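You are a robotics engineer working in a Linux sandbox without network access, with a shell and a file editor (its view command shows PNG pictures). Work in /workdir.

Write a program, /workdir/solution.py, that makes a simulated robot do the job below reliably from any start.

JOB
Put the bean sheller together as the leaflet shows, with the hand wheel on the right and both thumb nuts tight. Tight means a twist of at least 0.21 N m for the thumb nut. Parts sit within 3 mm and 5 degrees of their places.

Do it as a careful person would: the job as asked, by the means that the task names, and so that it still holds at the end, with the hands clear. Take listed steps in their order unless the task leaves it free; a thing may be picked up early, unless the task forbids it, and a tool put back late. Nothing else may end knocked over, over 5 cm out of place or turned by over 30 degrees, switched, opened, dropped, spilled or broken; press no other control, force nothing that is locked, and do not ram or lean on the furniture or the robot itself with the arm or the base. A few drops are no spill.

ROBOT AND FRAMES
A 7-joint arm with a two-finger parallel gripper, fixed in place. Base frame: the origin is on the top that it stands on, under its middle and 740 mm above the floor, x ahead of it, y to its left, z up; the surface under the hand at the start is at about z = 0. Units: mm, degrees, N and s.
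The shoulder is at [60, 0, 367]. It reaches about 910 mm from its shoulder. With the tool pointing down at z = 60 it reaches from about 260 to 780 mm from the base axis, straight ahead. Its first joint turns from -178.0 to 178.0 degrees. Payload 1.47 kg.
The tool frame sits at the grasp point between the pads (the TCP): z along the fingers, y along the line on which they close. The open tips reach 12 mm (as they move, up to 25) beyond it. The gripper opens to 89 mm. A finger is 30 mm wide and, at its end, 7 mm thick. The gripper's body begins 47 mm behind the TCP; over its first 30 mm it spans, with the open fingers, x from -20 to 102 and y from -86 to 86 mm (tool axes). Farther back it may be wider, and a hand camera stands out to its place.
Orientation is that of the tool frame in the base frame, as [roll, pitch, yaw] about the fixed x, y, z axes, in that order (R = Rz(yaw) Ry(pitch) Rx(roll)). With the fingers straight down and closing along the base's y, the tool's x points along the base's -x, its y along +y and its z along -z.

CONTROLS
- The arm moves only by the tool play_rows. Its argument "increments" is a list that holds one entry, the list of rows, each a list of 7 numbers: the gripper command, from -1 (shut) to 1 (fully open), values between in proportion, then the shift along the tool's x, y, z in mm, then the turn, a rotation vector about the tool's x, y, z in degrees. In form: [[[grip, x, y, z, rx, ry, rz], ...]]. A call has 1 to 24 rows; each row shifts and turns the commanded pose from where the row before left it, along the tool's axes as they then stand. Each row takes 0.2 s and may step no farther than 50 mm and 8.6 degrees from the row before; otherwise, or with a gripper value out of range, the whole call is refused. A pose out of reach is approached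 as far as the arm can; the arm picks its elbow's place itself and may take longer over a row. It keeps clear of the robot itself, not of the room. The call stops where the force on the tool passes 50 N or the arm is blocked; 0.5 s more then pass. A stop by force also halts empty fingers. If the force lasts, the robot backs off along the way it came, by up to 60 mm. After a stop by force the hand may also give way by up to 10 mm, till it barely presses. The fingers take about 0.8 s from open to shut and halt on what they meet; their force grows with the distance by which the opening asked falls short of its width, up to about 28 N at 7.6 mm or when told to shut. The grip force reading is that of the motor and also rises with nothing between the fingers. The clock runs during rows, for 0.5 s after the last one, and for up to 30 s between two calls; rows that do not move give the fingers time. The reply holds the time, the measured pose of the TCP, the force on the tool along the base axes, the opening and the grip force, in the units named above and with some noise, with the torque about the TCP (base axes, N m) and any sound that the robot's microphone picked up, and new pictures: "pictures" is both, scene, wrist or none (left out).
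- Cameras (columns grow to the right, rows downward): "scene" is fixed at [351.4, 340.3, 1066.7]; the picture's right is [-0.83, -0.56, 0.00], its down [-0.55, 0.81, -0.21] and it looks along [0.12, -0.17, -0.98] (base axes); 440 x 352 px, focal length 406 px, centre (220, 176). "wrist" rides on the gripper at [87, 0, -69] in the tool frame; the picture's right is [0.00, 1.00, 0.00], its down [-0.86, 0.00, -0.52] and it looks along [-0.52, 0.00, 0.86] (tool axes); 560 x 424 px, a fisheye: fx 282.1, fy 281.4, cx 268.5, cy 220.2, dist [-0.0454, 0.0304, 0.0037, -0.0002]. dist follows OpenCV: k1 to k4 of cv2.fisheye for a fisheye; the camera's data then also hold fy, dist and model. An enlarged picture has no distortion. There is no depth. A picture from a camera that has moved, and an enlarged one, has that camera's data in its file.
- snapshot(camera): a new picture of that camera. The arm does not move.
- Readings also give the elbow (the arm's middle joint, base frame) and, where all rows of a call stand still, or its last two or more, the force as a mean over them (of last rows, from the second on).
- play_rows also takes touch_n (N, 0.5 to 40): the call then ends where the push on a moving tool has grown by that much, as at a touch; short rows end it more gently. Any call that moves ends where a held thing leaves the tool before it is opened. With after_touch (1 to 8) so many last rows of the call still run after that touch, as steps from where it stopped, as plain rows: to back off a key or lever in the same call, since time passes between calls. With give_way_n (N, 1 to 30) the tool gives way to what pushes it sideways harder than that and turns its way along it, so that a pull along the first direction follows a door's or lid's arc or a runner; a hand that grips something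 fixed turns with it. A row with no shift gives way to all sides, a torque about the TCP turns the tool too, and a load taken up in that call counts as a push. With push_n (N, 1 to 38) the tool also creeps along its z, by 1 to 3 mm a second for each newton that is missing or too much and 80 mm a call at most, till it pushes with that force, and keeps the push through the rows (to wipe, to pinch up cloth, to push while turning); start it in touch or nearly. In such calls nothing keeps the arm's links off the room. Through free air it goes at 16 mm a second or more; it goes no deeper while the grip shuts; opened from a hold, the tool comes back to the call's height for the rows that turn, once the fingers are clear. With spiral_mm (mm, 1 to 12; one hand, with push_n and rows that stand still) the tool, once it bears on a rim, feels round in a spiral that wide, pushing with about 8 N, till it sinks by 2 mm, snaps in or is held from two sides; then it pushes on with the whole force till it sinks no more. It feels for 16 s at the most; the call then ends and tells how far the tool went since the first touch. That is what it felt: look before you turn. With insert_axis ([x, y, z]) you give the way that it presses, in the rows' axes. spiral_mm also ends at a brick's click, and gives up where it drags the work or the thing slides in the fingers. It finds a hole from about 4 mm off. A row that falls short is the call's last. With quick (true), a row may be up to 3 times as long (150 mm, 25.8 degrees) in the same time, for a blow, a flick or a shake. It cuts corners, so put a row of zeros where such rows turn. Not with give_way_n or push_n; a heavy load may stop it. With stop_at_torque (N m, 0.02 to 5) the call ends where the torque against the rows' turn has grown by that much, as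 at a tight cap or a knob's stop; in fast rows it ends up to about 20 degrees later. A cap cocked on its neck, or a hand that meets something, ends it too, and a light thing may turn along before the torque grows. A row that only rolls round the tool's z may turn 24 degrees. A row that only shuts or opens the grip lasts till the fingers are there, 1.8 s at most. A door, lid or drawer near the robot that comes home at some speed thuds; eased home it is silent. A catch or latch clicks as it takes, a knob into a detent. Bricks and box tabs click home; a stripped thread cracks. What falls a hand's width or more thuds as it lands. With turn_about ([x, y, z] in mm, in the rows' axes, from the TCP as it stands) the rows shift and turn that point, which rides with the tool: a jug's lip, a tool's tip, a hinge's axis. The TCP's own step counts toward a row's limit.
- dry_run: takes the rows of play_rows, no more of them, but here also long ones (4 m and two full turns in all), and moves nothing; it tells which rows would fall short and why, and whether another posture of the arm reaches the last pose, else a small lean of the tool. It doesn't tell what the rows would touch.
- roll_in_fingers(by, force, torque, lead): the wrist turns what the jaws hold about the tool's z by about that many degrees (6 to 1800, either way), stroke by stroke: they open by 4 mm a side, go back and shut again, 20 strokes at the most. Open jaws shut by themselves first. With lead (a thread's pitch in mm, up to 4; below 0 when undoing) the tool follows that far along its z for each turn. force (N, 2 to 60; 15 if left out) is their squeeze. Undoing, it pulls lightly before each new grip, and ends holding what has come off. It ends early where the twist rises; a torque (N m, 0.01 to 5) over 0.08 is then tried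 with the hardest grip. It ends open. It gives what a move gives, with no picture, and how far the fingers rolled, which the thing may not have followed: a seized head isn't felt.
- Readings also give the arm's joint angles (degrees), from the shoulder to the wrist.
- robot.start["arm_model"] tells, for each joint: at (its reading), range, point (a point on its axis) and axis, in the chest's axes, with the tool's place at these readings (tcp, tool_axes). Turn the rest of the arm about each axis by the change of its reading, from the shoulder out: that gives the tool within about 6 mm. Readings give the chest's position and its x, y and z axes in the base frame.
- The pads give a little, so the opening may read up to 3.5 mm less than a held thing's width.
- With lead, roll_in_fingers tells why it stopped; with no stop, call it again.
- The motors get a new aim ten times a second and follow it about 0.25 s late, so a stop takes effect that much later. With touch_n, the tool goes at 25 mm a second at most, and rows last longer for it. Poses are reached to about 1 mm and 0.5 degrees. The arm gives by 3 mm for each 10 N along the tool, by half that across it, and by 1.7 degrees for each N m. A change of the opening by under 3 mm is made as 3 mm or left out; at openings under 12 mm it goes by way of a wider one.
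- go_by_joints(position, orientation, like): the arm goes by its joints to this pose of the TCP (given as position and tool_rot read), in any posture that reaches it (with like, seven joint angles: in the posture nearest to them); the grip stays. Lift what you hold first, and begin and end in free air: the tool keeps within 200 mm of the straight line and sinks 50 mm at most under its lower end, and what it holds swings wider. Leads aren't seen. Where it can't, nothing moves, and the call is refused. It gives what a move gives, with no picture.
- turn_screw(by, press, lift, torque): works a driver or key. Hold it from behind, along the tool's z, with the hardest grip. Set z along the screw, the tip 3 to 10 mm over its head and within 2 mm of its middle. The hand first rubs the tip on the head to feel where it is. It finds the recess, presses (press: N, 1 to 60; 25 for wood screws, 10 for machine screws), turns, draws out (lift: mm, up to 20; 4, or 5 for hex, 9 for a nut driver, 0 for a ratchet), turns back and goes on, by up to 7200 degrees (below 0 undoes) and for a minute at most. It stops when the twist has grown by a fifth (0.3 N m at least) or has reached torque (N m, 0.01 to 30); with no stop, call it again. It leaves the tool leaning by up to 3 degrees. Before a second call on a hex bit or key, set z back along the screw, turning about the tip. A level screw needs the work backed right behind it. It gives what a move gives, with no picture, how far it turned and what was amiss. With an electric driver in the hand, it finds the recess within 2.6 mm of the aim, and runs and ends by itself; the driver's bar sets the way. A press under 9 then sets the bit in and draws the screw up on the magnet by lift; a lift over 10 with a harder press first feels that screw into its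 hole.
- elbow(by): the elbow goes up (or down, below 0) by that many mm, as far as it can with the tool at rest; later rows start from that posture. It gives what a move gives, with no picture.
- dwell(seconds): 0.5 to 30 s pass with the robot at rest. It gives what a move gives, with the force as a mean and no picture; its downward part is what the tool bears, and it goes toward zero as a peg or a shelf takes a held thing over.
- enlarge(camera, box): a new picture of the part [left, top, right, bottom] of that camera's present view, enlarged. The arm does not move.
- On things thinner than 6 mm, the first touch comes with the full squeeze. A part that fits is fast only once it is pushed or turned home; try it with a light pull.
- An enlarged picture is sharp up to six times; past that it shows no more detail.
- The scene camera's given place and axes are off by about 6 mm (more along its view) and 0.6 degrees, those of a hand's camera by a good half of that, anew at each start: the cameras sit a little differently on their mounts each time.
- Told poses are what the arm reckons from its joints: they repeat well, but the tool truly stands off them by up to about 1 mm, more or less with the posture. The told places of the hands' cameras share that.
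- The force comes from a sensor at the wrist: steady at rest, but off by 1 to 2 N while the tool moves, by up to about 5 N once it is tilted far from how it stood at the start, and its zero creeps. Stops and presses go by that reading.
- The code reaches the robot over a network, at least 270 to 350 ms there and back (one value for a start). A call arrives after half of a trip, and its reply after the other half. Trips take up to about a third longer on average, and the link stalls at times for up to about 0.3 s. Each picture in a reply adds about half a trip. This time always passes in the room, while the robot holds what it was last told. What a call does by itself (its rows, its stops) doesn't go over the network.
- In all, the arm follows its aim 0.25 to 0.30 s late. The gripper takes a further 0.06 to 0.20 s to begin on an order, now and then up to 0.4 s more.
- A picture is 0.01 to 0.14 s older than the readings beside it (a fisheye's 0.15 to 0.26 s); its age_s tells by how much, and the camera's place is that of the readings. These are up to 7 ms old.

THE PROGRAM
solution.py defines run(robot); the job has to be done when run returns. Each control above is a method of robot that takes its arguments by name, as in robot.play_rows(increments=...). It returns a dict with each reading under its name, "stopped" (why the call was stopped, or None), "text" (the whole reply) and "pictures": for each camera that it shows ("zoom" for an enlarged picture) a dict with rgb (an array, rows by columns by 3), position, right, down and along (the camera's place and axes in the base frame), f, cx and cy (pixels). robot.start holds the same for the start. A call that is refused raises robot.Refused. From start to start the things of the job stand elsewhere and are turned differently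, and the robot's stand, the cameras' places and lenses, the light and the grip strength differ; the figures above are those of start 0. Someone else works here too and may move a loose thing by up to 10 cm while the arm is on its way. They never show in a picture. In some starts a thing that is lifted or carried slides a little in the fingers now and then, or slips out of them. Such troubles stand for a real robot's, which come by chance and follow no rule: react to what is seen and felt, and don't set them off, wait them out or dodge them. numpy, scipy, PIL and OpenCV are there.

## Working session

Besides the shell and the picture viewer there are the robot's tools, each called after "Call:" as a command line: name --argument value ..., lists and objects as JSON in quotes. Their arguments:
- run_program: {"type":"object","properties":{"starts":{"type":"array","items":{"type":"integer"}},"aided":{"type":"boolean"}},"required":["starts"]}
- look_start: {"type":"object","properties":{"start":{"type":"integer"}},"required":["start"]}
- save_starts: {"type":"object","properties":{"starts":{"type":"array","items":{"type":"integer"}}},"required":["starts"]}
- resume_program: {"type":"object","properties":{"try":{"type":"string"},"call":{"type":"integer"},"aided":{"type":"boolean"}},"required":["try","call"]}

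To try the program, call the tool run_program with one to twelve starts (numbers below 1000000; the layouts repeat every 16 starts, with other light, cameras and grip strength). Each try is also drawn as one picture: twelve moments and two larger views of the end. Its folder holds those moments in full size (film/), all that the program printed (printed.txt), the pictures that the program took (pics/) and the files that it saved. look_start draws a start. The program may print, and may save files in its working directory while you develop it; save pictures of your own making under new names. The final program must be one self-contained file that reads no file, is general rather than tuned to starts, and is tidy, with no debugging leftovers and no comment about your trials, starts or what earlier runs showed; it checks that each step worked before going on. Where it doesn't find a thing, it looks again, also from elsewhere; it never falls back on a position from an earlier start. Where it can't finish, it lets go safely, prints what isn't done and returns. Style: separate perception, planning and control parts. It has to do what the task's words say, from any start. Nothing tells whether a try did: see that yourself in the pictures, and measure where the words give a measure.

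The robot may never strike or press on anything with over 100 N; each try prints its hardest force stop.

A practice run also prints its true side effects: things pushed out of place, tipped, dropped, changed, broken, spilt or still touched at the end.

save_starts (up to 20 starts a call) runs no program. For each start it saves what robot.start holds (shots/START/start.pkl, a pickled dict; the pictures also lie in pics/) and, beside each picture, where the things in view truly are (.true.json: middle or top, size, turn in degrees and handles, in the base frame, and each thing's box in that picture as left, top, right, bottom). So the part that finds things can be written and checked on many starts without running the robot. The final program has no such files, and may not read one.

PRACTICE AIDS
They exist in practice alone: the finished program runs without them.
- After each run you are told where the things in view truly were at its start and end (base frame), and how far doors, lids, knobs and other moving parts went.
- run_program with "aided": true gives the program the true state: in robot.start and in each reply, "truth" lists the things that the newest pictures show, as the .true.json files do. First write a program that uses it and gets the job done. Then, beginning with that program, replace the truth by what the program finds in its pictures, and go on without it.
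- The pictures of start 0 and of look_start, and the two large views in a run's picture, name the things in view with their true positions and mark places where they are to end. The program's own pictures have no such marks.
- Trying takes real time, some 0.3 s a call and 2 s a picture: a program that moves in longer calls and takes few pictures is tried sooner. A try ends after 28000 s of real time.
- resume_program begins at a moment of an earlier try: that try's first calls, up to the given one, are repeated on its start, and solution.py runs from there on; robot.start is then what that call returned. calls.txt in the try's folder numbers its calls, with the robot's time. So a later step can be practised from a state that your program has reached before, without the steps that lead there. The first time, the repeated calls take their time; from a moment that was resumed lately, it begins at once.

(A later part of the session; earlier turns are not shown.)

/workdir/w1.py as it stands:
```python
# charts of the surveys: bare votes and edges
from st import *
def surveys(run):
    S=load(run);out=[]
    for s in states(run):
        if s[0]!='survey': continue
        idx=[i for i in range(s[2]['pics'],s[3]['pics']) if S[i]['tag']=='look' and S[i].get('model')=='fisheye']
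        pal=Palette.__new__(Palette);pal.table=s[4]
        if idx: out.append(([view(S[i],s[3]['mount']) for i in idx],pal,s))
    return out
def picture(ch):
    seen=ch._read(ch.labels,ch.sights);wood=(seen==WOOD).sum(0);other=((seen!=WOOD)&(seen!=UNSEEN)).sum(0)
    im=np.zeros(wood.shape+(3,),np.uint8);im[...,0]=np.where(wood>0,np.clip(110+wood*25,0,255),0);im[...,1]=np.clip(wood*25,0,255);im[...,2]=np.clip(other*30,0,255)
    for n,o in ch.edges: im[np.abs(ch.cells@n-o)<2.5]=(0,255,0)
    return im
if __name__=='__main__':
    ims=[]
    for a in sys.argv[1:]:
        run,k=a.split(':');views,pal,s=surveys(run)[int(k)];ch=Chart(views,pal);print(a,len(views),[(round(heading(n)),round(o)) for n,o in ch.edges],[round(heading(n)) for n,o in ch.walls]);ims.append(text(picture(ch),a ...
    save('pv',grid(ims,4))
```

```bash
cd /workdir; cat src/60_job.py
```

```text
# --------------------------------------------------------------------------
# The job
# --------------------------------------------------------------------------

class Job:
    ATTEMPTS, SEARCHES = 20, 3
    FIRM_PUSH = 42.0
    SNUG, TIGHT_ENOUGH, TIGHT = 0.12, 0.26, 0.33  # N m
    FEELING_OFFSETS = [(0, 0), (0, 0), (0.8, 0), (-0.8, 0), (0, 1), (0, -1), (1.6, 0), (-1.6, 0)]

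    def __init__(self, robot):
        self.arm, self.world = Arm(robot), World()
        self.scout = Scout(self.arm, self.world)
        self.in_doubt, self.tried = True, []
        self.mishaps = (Trouble, robot.Refused, ValueError, IndexError, cv2.error)

    def assemble(self):
        """Build the parts in, in the leaflet's order, and return the seats that are not done."""
        for done, seat in enumerate(SEATS):
            if not self.fill(seat):
                return SEATS[done:]
        return []

    def fill(self, seat):
        """Try to get a part into a seat, taking stock after each mishap, and tell whether it is there."""
        searches = 0
        for _ in range(self.ATTEMPTS):
            try:
                if self.in_doubt:
                    self.take_stock(seat)
                if seat not in self.world.built:
                    self.bring(seat)
                if seat in self.world.built:
                    self.secure(seat)
                    return True
            except self.mishaps as mishap:
                print(f"{seat.name}: {mishap}")
                self.in_doubt = True
                if not isinstance(mishap, Lost):
                    self.scout.mishap_spots.append(self.arm.tool[:3, 3] * (1, 1, 0))
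                elif (searches := searches + 1) == self.SEARCHES:
                    break
        return False

    def take_stock(self, seat):
        """Get the hand empty and see how things stand."""
        self.back_out()
        with suppress(Trouble):
            self.put_down()
        self.scout.survey(seat)
        self.put_down()
        self.in_doubt = False

    def back_out(self):
        """Go straight up to where the hand is free to travel."""
        self.arm.rise_to(raised(self.arm.aim, self.arm.opening, self.world.load)[2, 3])

    # Moving a part

    def bring(self, seat):
        """Take a part to its seat or, if none lies well for that, lay one down in a better way."""
        world = self.world
        transfer = plan_transfer(world, seat, self.tried)
        if transfer is None:
            self.scout.doubt(seat.kind)
            self.tried.clear()
            raise Lost(f"no {seat.kind.name} is within reach")
        self.tried.append((transfer.load.grip, transfer.thing.middle))
        self.pick(transfer.thing, transfer.load, transfer.pick)
        self.scout.measure_load()
        self.back_out()
        if transfer.place is None:
            self.put_down()
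        else:
            self.build_in(seat, transfer.place)

    def pick(self, thing, load, planned):
        arm, world, name, as_planned = self.arm, self.world, thing.kind.name, inverse(thing.place)

        def following(tool):
            return thing.place @ as_planned @ tool

        travel(arm, world, planned.joints)
        world.things.remove(thing)
        arm.open_to(load.grip.opening + min(1.5 * planned.spare, 7))
        self.scout.measure(thing)
        try:
            arm.line(following(planned.near))
            self.scout.measure(thing)
            if not arm.line(following(planned.tool), 10, touch_n=5):
                raise Trouble(f"the hand met something on its way to the {name}")
            arm.shut()
            if not -4.5 < arm.opening - load.grip.width < 2.5:
                arm.open_to(max(arm.opening + 5, load.grip.opening))
                raise Trouble(f"the fingers missed the {name}")
            world.load = load
            if not arm.line(shift(z=LIFT) @ following(planned.tool), 6) and arm.stopped and holds(arm, load):
                self.let_go()
                raise Trouble(f"the {name} does not come free")
        finally:
            arm.line(following(planned.hover))
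        check_load(arm, world)

    def let_go(self):
        self.arm.open_to(self.world.load.grip.opening)
        self.world.load = None

    def put_down(self):
        """Put what the hand holds, if anything, on a free spot of the table."""
        arm, world, load = self.arm, self.world, self.world.load
        if load is None:
            return
        planned = plan_putting_down(world, arm.tool)
        if planned is None:
            raise Trouble(f"there is no room to put the {load.kind.name} down")
        travel(arm, world, planned.joints)
        arm.line(planned.near)
        if arm.line(shift(z=6) @ planned.tool, 10, touch_n=4):
            arm.feel_down_to(planned.tool[2, 3] - min(lowest_point(planned.tool, arm.opening) - 1, 14))
        place, kept = arm.tool @ load.place, holds(arm, load)
        self.let_go()
        arm.line(planned.hover)
        if not kept:
            raise Trouble(f"the {load.kind.name} slipped out of the fingers")
        world.things.append(Thing(load.kind, load.kind.settled(place, 20, 30)))

    # Building a part in

    def build_in(self, seat, place):
        """Lower the held part to its pose `place` in the frame, feeling about if it does not enter."""
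        arm, world = self.arm, self.world
        travel(arm, world, self.way_in(seat, place).joints)
        self.scout.measure_load()
        self.scout.measure(world.frame)
        arm.line(self.way_in(seat, place).hover)
        if not arm.line(shift(z=seat.entry + 6) @ self.seated_tool(place), 10, touch_n=5):
            check_load(arm, world)
            raise Trouble(f"the {seat.kind.name} met something on its way in")
        aside = 0.0
        for offset in self.FEELING_OFFSETS:
            self.scout.align()
            self.way_in(seat, place)
            if seat.kind is BEARING:
                entered, aside = self.slide_in(seat, place, aside)
            else:
                entered = self.lower(seat, self.seated_tool(shift(*offset) @ place))
            check_load(arm, world)
            if entered:
                self.let_go()
                world.built[seat] = place
                return self.back_out()
            arm.rise_to(self.seated_tool(place)[2, 3] + seat.entry + 6)
        self.tried.append((world.load.grip, None))
        raise Trouble(f"the {seat.kind.name} does not go in")

    def way_in(self, seat, place):
        found = seat_station(Room(self.world, grace=2.5), self.world.frame.place @ place, self.world.load, seat)
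        if not found:
            raise Trouble(f"the {seat.kind.name} can't go in as it is held")
        return found

    def seated_tool(self, place):
        return self.world.frame.place @ place @ inverse(self.world.load.place)

    def lower(self, seat, seated):
        """Go down towards the tool's pose for the seated part, and tell whether the part went in."""
        arm = self.arm
        arm.sink_to(shift(z=seat.entry + 1) @ seated, self.world.load.place[:3, 3], (0.4, 0.4))
        arm.feel_down_to(seated[2, 3] - 1.5)
        return arm.tool[2, 3] - seated[2, 3] < seat.entered

    def slide_in(self, seat, place, aside):
        """Push a bearing into its slot, `aside` mm along the frame from where the pictures put that.

        Its flanges have half a millimetre of play on the posts. One that lands on a post stalls and bears
        off the middle; the result then is False, with the offset to try next.
        """
        arm, frame = self.arm, self.world.frame.place
        seated, mouth = self.seated_tool(shift(aside) @ place), carry(frame @ place, seat.entry * Z)
        arm.sink_to(shift(z=seat.entry - 2) @ seated, self.world.load.place[:3, 3], (0.25, 0.7))
        arm.tare(readings=3)
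        depths, levers, stalled = [0.0] * 3, [], False
        while depths[-1] < 11 and len(levers) < 25 and not stalled:
            arm.push_on(1.5, 0.5)
            depths.append(seated[2, 3] + seat.entry - arm.tool[2, 3])
            levers.append(arm.lever(mouth) @ frame[:3, 0])
            stalled = arm.push[2] > self.FIRM_PUSH or arm.push[2] > 27 and depths[-1] - depths[-4] < 0.45
        arm.ease_off()
        if not stalled:
            self.scout.measure_load()
            seated = self.seated_tool(place)
            if arm.tool[2, 3] - seated[2, 3] < seat.entered:
                deepest = deepest_push(Room(self.world), seated, self.world.load)
                arm.push_down(seated[2, 3], seated[2, 3] + deepest, self.FIRM_PUSH)
                return True, aside
        return False, np.clip(aside + np.clip(0.09 * np.mean(levers[-4:]), -0.5, 0.5), -1.5, 1.5)

    def secure(self, seat):
        """See that a part sits right, after pressing it home or tightening it if it needs that."""
        found, height = self.inspect(seat)
        if seat.kind is NUT and height < seat.entered:
            self.tighten(seat)
            found, height = self.inspect(seat)
        elif seat.kind is BEARING and 1.5 < height < seat.entry - 3:
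            self.press_home(seat, height)
            found, height = self.inspect(seat)
        if height > seat.entered:
            del self.world.built[seat]
            self.world.things.append(Thing(seat.kind, found))
        if height > 2.8:
            raise Trouble(f"it stands {height:.0f} mm too high")

    def inspect(self, seat):
        """The pose of the part in a seat, and how high it stands over its place."""
        world, middle = self.world, seat.kind.shape.middle
        fit = self.scout.inspect(seat, world.built[seat])
        if fit.support < seat.shown:
            del world.built[seat]
            raise Trouble("it is not in its place")
        return fit.place, (carry(fit.place, middle) - carry(world.frame.place @ world.built[seat], middle))[2]

    def press_home(self, seat, height):
        """Press a bearing that stands `height` mm high down its slot with the finger tips."""
        arm, world = self.arm, self.world
        found, opening = press_station(Room(world, seat), world.frame.place @ world.built[seat], arm.joints)
        if not found:
            raise Trouble("the fingers can't reach it to press it")
        travel(arm, world, found.joints)
        arm.open_to(opening)
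        lowest, ready = found.tool[2, 3] - 3, shift(z=max(height, seat.entry - BEARING_HEIGHT) + 2) @ found.tool
        arm.line(shift(z=6) @ ready, 10, touch_n=5)
        arm.sink_to(ready, tip_reach(opening) * Z, (0.4, 1.0))
        arm.feel_down_to(lowest)
        arm.push_down(arm.tool[2, 3] - height, lowest, self.FIRM_PUSH)
        if opening:
            arm.open_to(opening + 6)
        self.back_out()
        arm.open_to(30)

    # Tightening a nut

    def tighten(self, seat):
        arm, world = self.arm, self.world
        start, sweep = plan_strokes(Room(world), world.frame.place @ seat.place)
        if not start:
            raise Trouble("the fingers can't reach it to turn it")
        travel(arm, world, start.joints)
        arm.open_to(NUT_OPENING)
        if not arm.line(start.tool, 5, touch_n=5):
            raise Trouble("the fingers do not go round it")
        snug = False
        for _ in range(int(3600 / sweep) + 6):
            arm.tare()
            arm.shut()
            if arm.opening < 20:
                break
            if snug:
                twist_held = self.draw_up(sweep)
                snug = twist_held > self.SNUG / 2
                if twist_held >= self.TIGHT_ENOUGH:
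                    arm.open_to(NUT_OPENING)
                    return self.back_out()
            else:
                snug = not arm.roll(sweep, 1.3 * sweep / 360, stop_at_torque=self.SNUG)
            arm.open_to(NUT_OPENING)
            arm.roll_back(start.tool)
        arm.open_to(NUT_OPENING)
        raise Trouble("it does not get tight")

    def draw_up(self, sweep):
        """Turn on in small steps until the nut is tight, and return the greatest twist that it held."""
        most = 0.0
        for _ in range(min(int(sweep / 3), 16)):
            self.arm.roll(3)
            most = max(most, self.arm.push[5])
            if most >= self.TIGHT:
                break
        return most

    # Leaving

    def withdraw(self):
        """Put down what is still held, if need be on whatever is under it, and take the hand well clear."""
        arm = self.arm
        self.back_out()
        with suppress(*self.mishaps):
            self.put_down()
        if self.world.load:
            arm.feel_down_to(0)
            self.let_go()
            self.back_out()
        arm.rise_to(arm.aim[2, 3] + 100)


def run(robot):
    job = Job(robot)
    undone = job.assemble()
    job.withdraw()
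    if undone:
        print("Not done:", ", ".join(seat.name for seat in undone))
    else:
        print("The bean sheller is assembled and both thumb nuts are tight.")
```

```bash
cd /workdir; cat src/50_arm.py src/55_scout.py
```

```text
# --------------------------------------------------------------------------
# Control: the arm, the fingers and the hand camera
# --------------------------------------------------------------------------

class Trouble(Exception):
    """A step did not work."""


class Blocked(Trouble):
    """The arm has no free way to where it should go, and has not moved."""


class Lost(Trouble):
    """A thing is nowhere to be seen, or out of reach."""


class Arm:
    """Moves the robot and keeps its readings; `aim` is the pose that it was last told."""
    FULL_OPENING = 88.8
    GIVE, SIDE_GIVE = 0.3, 0.15  # mm that the arm yields for each newton, along the tool and across it

    def __init__(self, robot):
        self.robot, self.command = robot, 1.0
        self._note(robot.start)
        self.aim, self.zero = self.tool, self.wrench
        self.camera = Camera(robot.start["pictures"]["wrist"])
        self.camera_on_tool = inverse(self.tool) @ self.camera.told

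    def _note(self, reply):
        self.tool = pose(reply["position"], Rotation.from_euler("xyz", reply["tool_rot"], degrees=True).as_matrix())
        self.joints = np.array(reply["joint angles"], float)
        self.wrench = np.r_[reply.get("mean force", reply["force"]), reply["moment"]]
        self.opening, self.stopped, self.at_rest = reply["grip_width"], reply["stopped"], False

    @property
    def emptied(self):
        """Whether the last move ended because something left the fingers."""
        return "left the tool" in (self.stopped or "")

    @property
    def bumped(self):
        """Whether the last move ended because the force passed the robot's limit."""
        return "passed its limit" in (self.stopped or "")

    def _near(self, target, distance, angle):
        miss = offset_between(target, self.tool, target[:3, 3])
        return np.linalg.norm(miss[:3]) < distance and np.linalg.norm(miss[3:]) < np.radians(angle)

    def _play(self, places, **options):
        """Play one row for each pose. Rows count to a tenth, so each makes up for the rounding before it."""
        rows, start = [], self.aim
        for place in places:
            change = inverse(self.aim) @ place
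            row = np.round(np.r_[change[:3, 3], np.degrees(rotation_vector(change))], 1)
            self.aim = self.aim @ twist(np.r_[row[:3], np.radians(row[3:])])
            rows.append([self.command, *row.tolist()])
        self._note(self.robot.play_rows(increments=[rows], **options))
        if self.stopped and "row's line" in self.stopped:
            way = self.aim[:3, 3] - start[:3, 3]
            self.aim = blend(start, self.aim, (self.tool[:3, 3] - start[:3, 3]) @ way / max(way @ way, 1e-6))
        elif self.stopped:
            self.aim = self.tool
        return not self.stopped

    def line(self, target, step=30.0, **options):
        """Go straight to a pose, in rows no longer than `step`, and tell whether the tool got there."""
        way = offset_between(self.aim, target, self.aim[:3, 3])
        count = int(max(np.linalg.norm(way[:3]) / step, np.degrees(np.linalg.norm(way[3:])) / 6)) + 1
        places = [blend(self.aim, target, (i + 1) / count) for i in range(count)]
        if not all(self._play(places[first:first + 24], **options) for first in range(0, count, 24)):
            return False
        if not self._near(target, 2.5, 1.5):
            self.settle()
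        return self._near(target, 2.5, 1.5)

    def roll(self, degrees, advance=0.0, **options):
        """Turn about the tool's own axis while advancing along it."""
        count = int(abs(degrees) / 20) + 1
        shares = np.arange(1, count + 1) / count
        return self._play([self.aim @ shift(z=advance * share) @ turn(Z, degrees * share) for share in shares], **options)

    def roll_back(self, start):
        """Go back to a pose from which the tool has rolled on, by the way that it came."""
        rolled = (heading((inverse(start) @ self.aim)[:3, 0]) + 30) % 360 - 30
        count = int(abs(rolled) / 22) + 1
        drift = self.aim @ turn(Z, -rolled)
        self._play([drift @ turn(Z, rolled * share) for share in np.linspace(1, 0, count + 1)[1:]] + [start])

    def sink_to(self, target, point, play):
        """Come down the last millimetres to a pose, keeping a point that rides on the tool over its place.

        The joints hold their line best on a way straight down, so misses are worked off on that way, and
        only those beyond `play`, which is given along the fingers' line of closing and across it.
        """
        axes = turn(Z, heading(target[:3, 1]))[:3, :2]
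        self.line(shift(z=max(self.aim[2, 3] - target[2, 3], 5)) @ target, 10)
        self.tare()
        for rounds_left in (2, 1, 0):
            for _ in range(12):
                miss = (carry(target, point) - carry(self.tool, point)) @ axes
                if self.tool[2, 3] < target[2, 3] + 0.6 or self.push[2] > 6:
                    break
                self._play([pose(axes @ np.where(np.abs(miss) > play, 0.8 * miss, 0) - 1.2 * Z) @ self.aim])
            if not rounds_left or (np.abs(miss) < 1.5 * np.array(play)).all():
                return
            self._play([shift(z=5) @ self.aim])

    def push_on(self, step, row, yielding=False):
        """Push `step` mm further down in rows no longer than `row`, if `yielding` with what pushes sideways."""
        aside = np.clip(self.push[:2] * self.SIDE_GIVE, -2, 2) * yielding
        target, count = shift(*aside, -step) @ self.aim, int(np.ceil(step / row))
        self._play([blend(self.aim, target, (i + 1) / count) for i in range(count)])
        return not self.stopped or self.emptied

    def push_down(self, level, lowest, most):
        """Push a part down to a stop that is expected at `level`, no lower than `lowest` and with `most` N at most.

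        The stop is reached where the force outgrows the drag that the part had while it still moved.
        """
        drag = 0.0
        for _ in range(80):
            height, force = self.tool[2, 3], self.push[2]
            if height < lowest + 0.4 or force >= most or height < level + 1.5 and force > drag + 5:
                break
            step = np.clip(min((most + 3 - force) * self.GIVE, height - max(level, lowest) + 0.5), 1.5, 4)
            if not self.push_on(step, 0.5 if height < level + 6 else 2, yielding=True):
                break
            if height - self.tool[2, 3] > step / 2:
                drag = self.push[2]
        self.ease_off()

    def lever(self, point):
        """How far beside a point, on its level, the upward force on the tool bears."""
        moment = 1000 * self.push[3:] + np.cross(self.tool[:3, 3] - point, self.push[:3])
        return np.cross(Z, moment) / max(self.push[2], 1)

    def ease_off(self):
        """Take back a push, so that the tool stays where it is but no longer presses."""
        self.line(pose(self.tool[:3, 3], self.aim[:3, :3]), 4)

    def feel_down_to(self, height):
        """Go straight down, gently, as far as this height or the first touch."""
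        self.line(shift(z=height - self.aim[2, 3]) @ self.aim, 3, touch_n=4)

    def rise_to(self, height):
        """Go straight up, and on from there if something leaves the fingers on the way."""
        for _ in range(3):
            self.line(shift(z=max(height - self.aim[2, 3], 0)) @ self.aim)
            if not self.emptied:
                break

    def _by_joints(self, joints):
        target = forward(joints)[0]
        self._note(self.robot.go_by_joints(
            position=target[:3, 3].tolist(), like=joints.tolist(),
            orientation=Rotation.from_matrix(target[:3, :3]).as_euler("xyz", degrees=True).tolist()))
        self.aim = self.tool if self.stopped else target
        if not self.stopped and not self._near(target, 3, 2):
            self.settle()
        return self._near(target, 3, 2)

    def _short_swing(self, joints):
        try:
            arrived = self._by_joints(joints)
        except self.robot.Refused:
            arrived = self.line(forward(joints)[0])
        return arrived and posture_change(self.joints, joints) < 30

    def swing(self, joints):
        """Go to a posture by the joints, in short stages if that is refused, and tell whether the arm got there."""
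        try:
            return self._by_joints(joints)
        except self.robot.Refused:
            stages = np.linspace(self.joints, joints, int(np.abs(joints - self.joints).max() / 25) + 2)[1:]
            return all(self._short_swing(stage) for stage in stages)

    def settle(self):
        """Let the arm come to rest."""
        if not self.at_rest:
            self._note(self.robot.dwell(seconds=0.5))
            self.at_rest = True
            if not self._near(self.aim, 0.9, 0.7) and np.linalg.norm(self.push[:3]) < 2.5:
                self.aim = self.tool

    def tare(self, readings=1):
        self.settle()
        wrenches = [self.wrench]
        while len(wrenches) < readings:
            self.at_rest = False
            self.settle()
            wrenches.append(self.wrench)
        self.zero = np.mean(wrenches, axis=0)

    @property
    def push(self):
        """The force and torque on the tool since it was last tared."""
        return self.wrench - self.zero

    def open_to(self, width):
        self.command = round(float(np.clip(2 * width / self.FULL_OPENING - 1, -1, 1)), 2)
        self._play([self.aim])

    def shut(self):
        self.open_to(0)

    def _view(self, reply, name):
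        return View(reply["pictures"][name], self.camera.mount, [(hand_shape(round(self.opening)), self.tool)])

    def look(self):
        self.settle()
        return self._view(self.robot.snapshot(camera="wrist"), "wrist")

    def look_closely(self, points, margin):
        """An enlarged picture of these points and the margin (mm) round them."""
        self.settle()
        camera = self.camera
        camera.told = self.tool @ self.camera_on_tool
        pixels = camera.project(points)
        middle = (pixels.min(0) + pixels.max(0)) / 2
        if not camera.shows(middle, 5):
            return self.look()
        half = np.maximum(np.ptp(pixels, axis=0) / 2 + margin * camera.pixels_per_mm(points.mean(0)), 35)
        corners = np.r_[np.maximum(middle - half, 0), np.minimum(middle + half, camera.size)]
        return self._view(self.robot.enlarge(camera="wrist", box=corners.astype(int).tolist()), "zoom")


def holds(arm, load):
    return arm.opening > min(load.grip.width - 6, 8)


def check_load(arm, world):
    if world.load and not holds(arm, world.load):
        name, world.load = world.load.kind.name, None
        raise Trouble(f"the {name} slipped out of the fingers")


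def travel(arm, world, joints):
    """Go to a posture by a free route. After a bump, go back and keep away from there from then on."""
    route = plan_route(Room(world), arm.joints, joints, arm.opening, world.load)
    if route is None:
        raise Blocked("the arm has no free way")
    for came_from, step in zip([arm.joints, *route], route):
        arrived = arm.swing(step)
        if arm.bumped:
            world.bumps.append((Shape([("black", hand_corners(round(arm.opening)))]), arm.tool))
            arm.swing(came_from)
        check_load(arm, world)
        if not arrived:
            raise Trouble("the arm did not get where it was sent")


# --------------------------------------------------------------------------
# Control: looking for things and measuring them
# --------------------------------------------------------------------------

class Scout:
    """Takes the pictures that keep the world up to date."""
    KINDS = (GUARD, DRIVE_ROLLER, PRESSURE_ROLLER, REST, BEARING, NUT, CHUTE)
    SWEEPS = ((SWEEP_RADIUS, 0), (500, 0), (420, 180))  # the radius of the hand's arc, and the camera's turn

    def __init__(self, arm, world):
        self.arm, self.world = arm, world
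        self.palette, self.calibrated = None, False
        self.doubted, self.mishap_spots = set(), []

    def doubt(self, kind):
        """Forget the loose things of a kind, and from now on look for one more of them, in case one is mistaken."""
        self.world.things = [thing for thing in self.world.things if thing.kind is not kind]
        self.doubted.add(kind)

    def held(self):
        load = self.world.load
        return [(load.kind.shape, self.arm.tool @ load.place)] if load else []

    def survey(self, seat):
        """Find all things afresh, and look again from elsewhere while a part of the seat's kind is missing."""
        world, untouched, frame_seen = self.world, self.palette is None, False
        views = self.look_round() if untouched else []
        for spot in self.mishap_spots[-1:]:
            views += self.look_from(lookouts(Room(world), spot, self.arm.opening, height=SWEEP_HEIGHT)[:3])
        for radius, roll in self.SWEEPS:
            views += self.look_from(sweep(Room(world), radius, roll, self.arm))
            frame_seen = views and self.identify(views, seat, untouched)
            if frame_seen and world.lacking(seat.kind) <= 0:
                return
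        if not frame_seen or not (seat in world.built or world.of_kind(seat.kind)):
            raise Lost(f"the frame or a {seat.kind.name} is not to be seen")

    def look(self):
        view = self.arm.look()
        view.hidden_by += self.held()
        return view

    def look_from(self, postures_in_turn):
        """Wide pictures from those of some postures that the arm can get to."""
        views = []
        for joints in postures_in_turn:
            with suppress(Blocked):
                travel(self.arm, self.world, joints)
                views.append(self.look())
        return views

    def look_round(self):
        """Learn the table's colour and the walls' places, from near the hand's start and then from straight ahead."""
        arm, views, turns = self.arm, [], (-120, 0, 120)
        arm.rise_to(SWEEP_HEIGHT)
        arm.line(drawn_in(arm.aim))
        for last in turns:
            arm.swing(np.r_[arm.joints[:6], last])
            views.append(self.look())
        self.palette = Palette(views)
        self.chart(views)
        ahead = posture(over_table(0, SWEEP_RADIUS, SWEEP_HEIGHT))
        views += self.look_from(np.r_[ahead[:6], last] for last in turns[::-1])
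        self.chart(views)
        return views

    def chart(self, views):
        """Chart the table, taking all on it for clutter but the leaflets and the frame as it was last seen."""
        world = self.world
        for view in views:
            view.mount = self.arm.camera.mount
        chart = Chart(views, self.palette)
        leaflets = chart.leaflets()
        chart.claim([leaflet.body for leaflet in leaflets])
        world.things, world.clutter = world.of_kind(FRAME) + leaflets, chart.clutter()
        world.table_edges, world.walls = chart.edges, chart.walls
        return chart

    def identify(self, views, seat, untouched):
        """Work out what the views show, with a closer look at what is new; False if the frame is not among them."""
        world, earlier = self.world, self.world.things
        chart = self.chart(views)
        frame = self.find(FRAME, chart, [], upright=True)
        if frame is None:
            return False
        world.things = world.of_kind(LEAFLET) + [frame]
        if not self.calibrated:
            self.calibrate()
            chart = self.chart(views)
        chart.add_layers(np.linalg.norm(chart.cells - frame.middle, axis=-1) < 140, (80, 105, 130))
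        chart.claim([frame.body] + world.built_bodies())
        for kind in self.KINDS:
            for thing in earlier:
                if thing.kind is kind and agreement(thing, chart.views, chart.labels) > CONVINCING:
                    world.things.append(thing)
                    chart.claim([thing.body])
        world.clutter = chart.clutter()
        if not untouched and seat not in world.built and world.lacking(seat.kind) > 0:
            self.look_for_arrival(seat, chart)
        for kind in self.KINDS:
            tried, upright, surplus = [], untouched or not kind.tumbled, kind is seat.kind and kind in self.doubted
            while world.lacking(kind) + surplus > 0 and (thing := self.find(kind, chart, tried, upright)):
                world.things.append(thing)
                chart.claim([thing.body])
        world.clutter = chart.clutter()
        return True

    def look_for_arrival(self, seat, chart):
        """See whether a missing part has fallen into its seat."""
        with suppress(Blocked):
            fit = self.inspect(seat, seat.place)
            if fit.support > seat.shown:
                self.world.built[seat] = seat.place
                chart.claim([(seat.kind.shape, fit.place)])

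    def find(self, kind, chart, tried, upright):
        """Look closely at the likely spots for a kind of thing until one shows it, noting those that don't."""
        near = self.world.frame.middle if self.world.of_kind(FRAME) else 400 * X

        def unlikelihood(spot):
            cells, size = spot
            ways = np.linalg.norm(cells.mean(0) - [near, *self.mishap_spots], axis=1)
            return abs(np.log(size)) + ways[0] / 300 + (ways.min() / 150 if self.mishap_spots else 0)

        for cells, _ in sorted(chart.spots(kind), key=unlikelihood):
            middle = cells.mean(0)
            if len(tried) < 8 and all(np.linalg.norm(middle - other) > kind.shape.radius + 10 for other in tried):
                if thing := self.examine(kind, chart, cells, upright):
                    return thing
                tried.append(middle)
        return None

    def examine(self, kind, chart, cells, upright):
        """The thing of this kind at a patch of cells, or None. One view may do if it is sure to be `upright`."""
        world, middle, views = self.world, cells.mean(0), []
        riders = world.riders if kind is FRAME else lambda place: []
        for joints in lookouts(Room(world), middle, self.arm.opening, chart.known)[:3]:
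            with suppress(Blocked):
                travel(self.arm, world, joints)
                views.append(self.arm.look_closely(np.vstack([cells, circle(middle, kind.shape.radius)]), 22))
                views[-1].hidden_by += self.held()
                if upright and (thing := chart.standing(kind, middle, views[-1], riders)):
                    return thing
        return chart.fallen(kind, middle, views) if kind.tumbled and len(views) > 1 else None

    def calibrate(self):
        """Find the camera's true seat on the hand, from pictures of the frame."""
        frame, views = self.world.frame, []
        for joints in sorted(lookouts(Room(self.world), frame.middle, self.arm.opening)[:3], key=lambda j: -j[6]):
            travel(self.arm, self.world, joints)
            views.append(self.arm.look_closely(carry(frame.place, FRAME.shape.corners), 16))
        self.arm.camera.mount, frame.place = calibrate(FRAME.shape, frame.place, views)
        self.calibrated = True

    def measure(self, thing):
        """Measure a thing afresh from where the hand is."""
        shape, others = thing.kind.shape, self.world.bodies(thing) + self.held()
        view = self.arm.look_closely(carry(thing.place, shape.corners), 14)
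        fit = track(shape, thing.place, view, others, ON_TABLE, ((4, 0), (9, 6)))
        if fit.support < CONVINCING:
            raise Trouble(f"the {thing.kind.name} is not where it was")
        thing.place = fit.place

    def _fit_load(self, view):
        (shape, guess), = self.held()
        between_pads = Leeway((2.5, 2.5, 0.5), (0.7, 0.7, 3), self.arm.tool[:3, [2, 0, 1]])
        fit = track(shape, guess, view, self.world.bodies(), between_pads, ((0, 0), (6, 8), (14, 30)))
        if fit.support < 0.3:
            raise Trouble(f"the {self.world.load.kind.name} has moved in the fingers")
        self.world.load.place = inverse(self.arm.tool) @ fit.place

    def measure_load(self):
        """Measure how the held part sits between the pads."""
        self.arm.settle()
        check_load(self.arm, self.world)
        (shape, guess), = self.held()
        self._fit_load(self.arm.look_closely(carry(guess, shape.corners), 14))

    def align(self):
        """Measure the held part and the frame just under it in one picture, where their errors cancel."""
        self.arm.settle()
        check_load(self.arm, self.world)
        frame, ((shape, guess),) = self.world.frame, self.held()
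        corners = carry(guess, shape.corners)
        view = self.arm.look_closely(np.vstack([corners, corners - 14 * Z]), 16)
        self._fit_load(view)
        frame.place = refine(FRAME.shape, frame.place, [view], self.world.bodies(frame) + self.held(),
                             Leeway((1, 1, 0.3), (0.03, 0.03, 0.1))).place

    def inspect(self, seat, place):
        """The best fit for a part that is in a seat, at its pose `place` in the frame, or on its way there."""
        arm, world, shape = self.arm, self.world, seat.kind.shape
        middle = carry(world.frame.place @ place, shape.middle)
        if np.linalg.norm(arm.tool[:3, 3] - middle) > 190 or np.linalg.norm((arm.tool[:3, 3] - middle)[:2]) > 60:
            postures_near = lookouts(Room(world), middle, arm.opening, world.bodies(seat), INSPECT_HEIGHT)
            if not postures_near:
                raise Blocked("the camera can't get a view of it")
            travel(arm, world, postures_near[0])
        self.measure(world.frame)
        seated, others = world.frame.place @ place, world.bodies(seat)
        corners = carry(seated, shape.corners)
        view = arm.look_closely(np.vstack([corners, corners + seat.entry * Z]), 12)
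        fits = [refine(shape, shift(z=height) @ seated, [view], others, Leeway((0.5, 0.5, 2), (1.5, 1.5, 1.5)))
                for height in np.arange(0, seat.entry + 3, 3)]
        return max(fits, key=lambda fit: fit.support)
```

```bash
cd /workdir; cat u0.py u1.py u2.py; head -5 runs/042_start234/calls.txt; grep -n "roll_in" runs/042_start234/calls.txt | head -30; cat runs/042_start234/printed.txt
```

```text
# pictures of an untapped run
from w1 import *
import json,os
from PIL import Image
def pics(run,only=None):
    out=[]
    for f in sorted(glob.glob(f'runs/{run}/pics/*.json'),key=lambda f:int(os.path.basename(f).split('_')[0])):
        n,cam=os.path.basename(f)[:-5].split('_',1)
        if cam=='scene' or (only and not only(int(n))): continue
        d=json.load(open(f));d['rgb']=np.array(Image.open(f[:-5]+'.png').convert('RGB'));d['n']=int(n);d['cam']=cam;out.append(d)
    return out
def V(d,opening=89,mount=None):
    c=Camera(d);return View(d,mount,[(hand_shape(opening),c.told@inverse(CAMERA_ON_TOOL))])
COL=np.array([(190,140,80),(0,160,90),(255,220,0),(120,60,20),(0,0,0),(230,230,255),(255,0,255),(60,60,140)],np.uint8)
from u0 import *
P_=pics(sys.argv[1],lambda n:0<n<16);vs=[V(d) for d in P_[:3]]
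pal=Palette(vs);ch=Chart(vs,pal);print(pal.table,[(round(heading(n)),round(o)) for n,o in ch.edges],[round(heading(n)) for n,o in ch.walls])
save('pv',np.vstack([grid([v.rgb for v in vs],3),grid([COL[pal.labels(v)] for v in vs],3),grid([picture(ch),np.zeros((500,1680-400,3))],2)[:,:1680]]))
from u0 import *
run=sys.argv[1];lo,hi=int(sys.argv[2]),int(sys.argv[3])
L=[l.split() for l in open(f'runs/{run}/calls.txt')]
P_=[d for d in pics(run) if d['n']>0];k=0;t0=0;out=[]
for n,t,_,name in L:
    s=f"{n}:{name[:4]}{float(t)-t0:.1f}";t0=float(t)
    if name in('snapshot','enlarge'):
        d=P_[k];k+=1;s+=f"[{d['n']} {np.round(d['position']).astype(int).tolist()}]"
    if lo<=int(n)<=hi: out.append(s)
print(' '.join(out))
1 0.9 s play_rows
2 2.9 s play_rows
3 3.9 s play_rows
4 5.4 s go_by_joints
5 6.7 s dwell
right upper bearing: the bearing slipped out of the fingers
chute: the chute slipped out of the fingers
right thumb nut: the thumb nut does not go in
right thumb nut: the frame or a thumb nut is not to be seen
right thumb nut: the frame or a thumb nut is not to be seen
right thumb nut: the frame or a thumb nut is not to be seen
Not done: right thumb nut
```

```bash
cd /workdir; python3 u2.py 042_start234 780 1150 | fold -w 250
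```

```text
780:play1.5 781:dwel1.4 782:enla0.4[843 [365, -62, 244]] 783:play1.7 784:dwel1.3 785:enla0.4[846 [367, -59, 179]] 786:play4.0 787:play2.0 788:play1.3 789:play2.0 790:dwel1.3 791:enla0.4[852 [368, -58, 245]] 792:play1.3 793:go_b4.5 794:dwel1.4 795:enl
a0.3[856 [417, 126, 243]] 796:enla0.6[857 [417, 126, 243]] 797:play1.5 798:play1.2 799:dwel1.3 800:enla0.4[861 [418, 128, 237]] 801:play1.3 802:dwel1.4 803:play1.1 804:play1.1 805:play1.1 806:play1.1 807:play1.7 808:play1.3 809:play1.1 810:dwel1.4 81
1:enla0.3[873 [417, 128, 230]] 812:enla0.8[874 [417, 128, 230]] 813:go_b4.4 814:play1.2 815:play1.6 816:dwel1.4 817:play1.5 818:play4.1 819:play1.9 820:play3.5 821:dwel1.3 822:play1.3 823:play4.1 824:play1.3 825:play3.5 826:dwel1.4 827:play1.5 828:pl
ay4.1 829:play1.5 830:play3.5 831:dwel1.3 832:play1.5 833:play3.7 834:play2.2 835:play3.5 836:dwel1.4 837:play1.5 838:play4.5 839:play1.7 840:play3.5 841:dwel1.4 842:play1.5 843:play4.5 844:play1.5 845:play3.5 846:dwel1.3 847:play1.5 848:play4.2 849:
play1.9 850:play3.5 851:dwel1.4 852:play1.5 853:play3.7 854:play1.2 855:play3.6 856:dwel1.3 857:play1.5 858:play2.0 859:play1.3 860:play1.9 861:dwel1.4 862:play1.5 863:play1.1 864:play1.1 865:play1.1 866:play1.1 867:play1.1 868:play1.1 869:play1.1 87
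0:play1.8 871:play1.1 872:dwel1.3 873:enla0.4[937 [273, 181, 232]] 874:enla1.0[938 [273, 181, 232]] 875:go_b2.3 876:go_b1.9 877:go_b1.7 878:go_b1.2 879:play1.3 880:dwel1.4 881:enla0.3[945 [408, -218, 245]] 882:play1.7 883:dwel1.4 884:enla0.3[948 [409
, -217, 180]] 885:play4.1 886:play1.5 887:play1.2 888:play1.9 889:dwel1.4 890:enla0.4[954 [408, -217, 244]] 891:play1.3 892:go_b1.6 893:go_b3.9 894:go_b4.0 895:dwel1.3 896:enla0.4[960 [393, 111, 244]] 897:enla0.6[961 [393, 111, 244]] 898:play1.5 899:
play1.1 900:dwel1.4 901:enla0.3[965 [393, 109, 237]] 902:play1.4 903:dwel1.3 904:play1.1 905:play1.1 906:play1.1 907:play1.1 908:play1.1 909:play1.1 910:play1.1 911:play1.0 912:play1.1 913:play1.1 914:play1.1 915:play1.2 916:play1.1 917:play1.1 918:p
lay1.0 919:play1.5 920:play1.1 921:dwel1.3 922:enla0.4[986 [395, 109, 237]] 923:play1.3 924:dwel1.4 925:play1.0 926:play1.1 927:play1.2 928:play1.0 929:play1.1 930:play1.4 931:play1.1 932:dwel1.4 933:enla0.3[998 [393, 108, 236]] 934:play1.4 935:dwel1
.3 936:play1.1 937:play1.1 938:play1.1 939:play1.1 940:play1.1 941:play1.4 942:play1.1 943:dwel1.3 944:enla0.4[1009 [394, 109, 236]] 945:play1.3 946:dwel1.4 947:play1.1 948:play1.1 949:play1.1 950:play1.1 951:play1.1 952:play1.4 953:play1.1 954:dwel1
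.4 955:enla0.4[1020 [392, 108, 236]] 956:play1.3 957:dwel1.3 958:play1.2 959:play1.0 960:play1.2 961:play1.1 962:play1.1 963:play1.5 964:play1.1 965:dwel1.3 966:enla0.4[1031 [392, 109, 236]] 967:play1.3 968:dwel1.4 969:play1.1 970:play1.1 971:play1.1
 972:play1.0 973:play1.5 974:play1.1 975:dwel1.3 976:enla0.4[1041 [394, 107, 235]] 977:play1.3 978:dwel1.4 979:play1.1 980:play1.1 981:play1.1 982:play1.1 983:play1.1 984:play1.1 985:play1.1 986:play1.1 987:play1.0 988:play1.5 989:play1.1 990:dwel1.3
 991:enla0.4[1057 [394, 108, 235]] 992:play1.3 993:dwel1.4 994:play1.0 995:play1.1 996:play1.1 997:play1.1 998:play1.6 999:play1.1 1000:play1.1 1001:go_b6.4 1002:go_b1.9 1003:dwel1.4 1004:snap0.3[1070 [504, 227, 468]] 1005:go_b3.7 1006:dwel1.3 1007:s
nap0.4[1073 [422, 101, 468]] 1008:go_b6.0 1009:dwel1.3 1010:snap0.4[1076 [354, 235, 469]] 1011:go_b3.4 1012:go_b3.1 1013:dwel1.3 1014:snap0.4[1080 [119, 385, 469]] 1015:go_b2.5 1016:dwel1.3 1017:snap0.4[1083 [270, 328, 469]] 1018:go_b1.8 1019:dwel1.3
 1020:snap0.4[1086 [385, 213, 468]] 1021:go_b2.5 1022:dwel1.4 1023:snap0.4[1089 [445, 63, 468]] 1024:go_b1.7 1025:dwel1.4 1026:snap0.3[1092 [436, -99, 468]] 1027:go_b2.6 1028:dwel1.4 1029:snap0.3[1095 [364, -244, 468]] 1030:go_b1.8 1031:dwel1.4 1032:
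snap0.3[1098 [238, -347, 468]] 1033:go_b1.9 1034:dwel1.3 1035:snap0.4[1101 [82, -389, 468]] 1036:go_b2.6 1037:dwel1.3 1038:snap0.5[1104 [-78, -365, 468]] 1039:go_b6.3 1040:go_b2.0 1041:go_b2.7 1042:dwel1.3 1043:enla0.4[1110 [470, 169, 399]] 1044:go_b
3.2 1045:dwel1.4 1046:enla0.4[1113 [505, 228, 283]] 1047:enla0.7[1114 [505, 228, 283]] 1048:go_b2.7 1049:dwel1.4 1050:enla0.3[1117 [494, 132, 399]] 1051:go_b3.7 1052:dwel1.4 1053:enla0.3[1120 [391, 23, 398]] 1054:go_b6.0 1055:dwel1.4 1056:enla0.3[112
3 [347, 167, 398]] 1057:go_b8.3 1058:dwel1.3 1059:enla0.4[1126 [375, -4, 399]] 1060:go_b2.4 1061:dwel1.4 1062:enla0.4[1129 [459, 16, 399]] 1063:go_b2.5 1064:dwel1.3 1065:enla0.4[1132 [484, 99, 398]] 1066:go_b3.6 1067:dwel1.4 1068:enla0.3[1135 [477, 1
34, 398]] 1069:go_b3.7 1070:dwel1.4 1071:enla0.3[1138 [376, 22, 399]] 1072:go_b6.1 1073:dwel1.3 1074:enla0.4[1141 [330, 165, 398]] 1075:go_b4.9 1076:dwel1.4 1077:enla0.3[1144 [556, 139, 398]] 1078:go_b3.7 1079:dwel1.4 1080:enla0.3[1147 [450, 32, 399]
] 1081:go_b6.0 1082:dwel1.4 1083:enla0.3[1151 [410, 176, 398]] 1084:go_b5.1 1085:go_b2.7 1086:go_b1.9 1087:dwel1.3 1088:enla0.4[1156 [69, -416, 398]] 1089:go_b4.4 1090:dwel1.3 1091:enla0.4[1159 [-9, -288, 398]] 1092:go_b6.0 1093:dwel1.3 1094:enla0.4[
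1162 [140, -285, 399]] 1095:go_b7.7 1096:dwel1.4 1097:enla0.4[1165 [71, -417, 398]] 1098:go_b3.6 1099:dwel1.4 1100:enla0.3[1168 [-8, -289, 398]] 1101:go_b6.0 1102:dwel1.4 1103:enla0.3[1171 [142, -285, 399]] 1104:go_b6.4 1105:dwel1.4 1106:enla0.3[1174
 [109, -651, 398]] 1107:go_b3.8 1108:dwel1.3 1109:enla0.3[1177 [24, -526, 398]] 1110:go_b6.2 1111:dwel1.3 1112:enla0.4[1180 [174, -516, 398]] 1113:go_b8.6 1114:dwel1.4 1115:snap0.3[1183 [-95, -483, 469]] 1116:go_b2.6 1117:dwel1.4 1118:snap0.3[1186 [1
13, -506, 469]] 1119:go_b1.9 1120:go_b2.4 1121:dwel1.4 1122:snap0.3[1191 [470, -299, 469]] 1123:go_b2.8 1124:dwel1.4 1125:snap0.3[1194 [557, -105, 468]] 1126:go_b1.8 1127:dwel1.3 1128:snap0.4[1197 [556, 106, 468]] 1129:go_b2.6 1130:dwel1.3 1131:snap0
.4[1200 [470, 298, 468]] 1132:go_b2.7 1133:dwel1.4 1134:snap0.3[1203 [314, 439, 468]] 1135:go_b2.0 1136:dwel1.3 1137:snap0.4[1206 [112, 504, 469]] 1138:go_b7.8 1139:go_b2.8 1140:dwel1.3 1141:enla0.4[1210 [467, 165, 398]] 1142:go_b5.0 1143:dwel1.4 114
4:enla0.3[1213 [504, 229, 284]] 1145:enla0.7[1214 [504, 229, 284]] 1146:go_b3.9 1147:dwel1.4 1148:enla0.3[1217 [373, 1, 399]] 1149:go_b6.0 1150:dwel1.4
```

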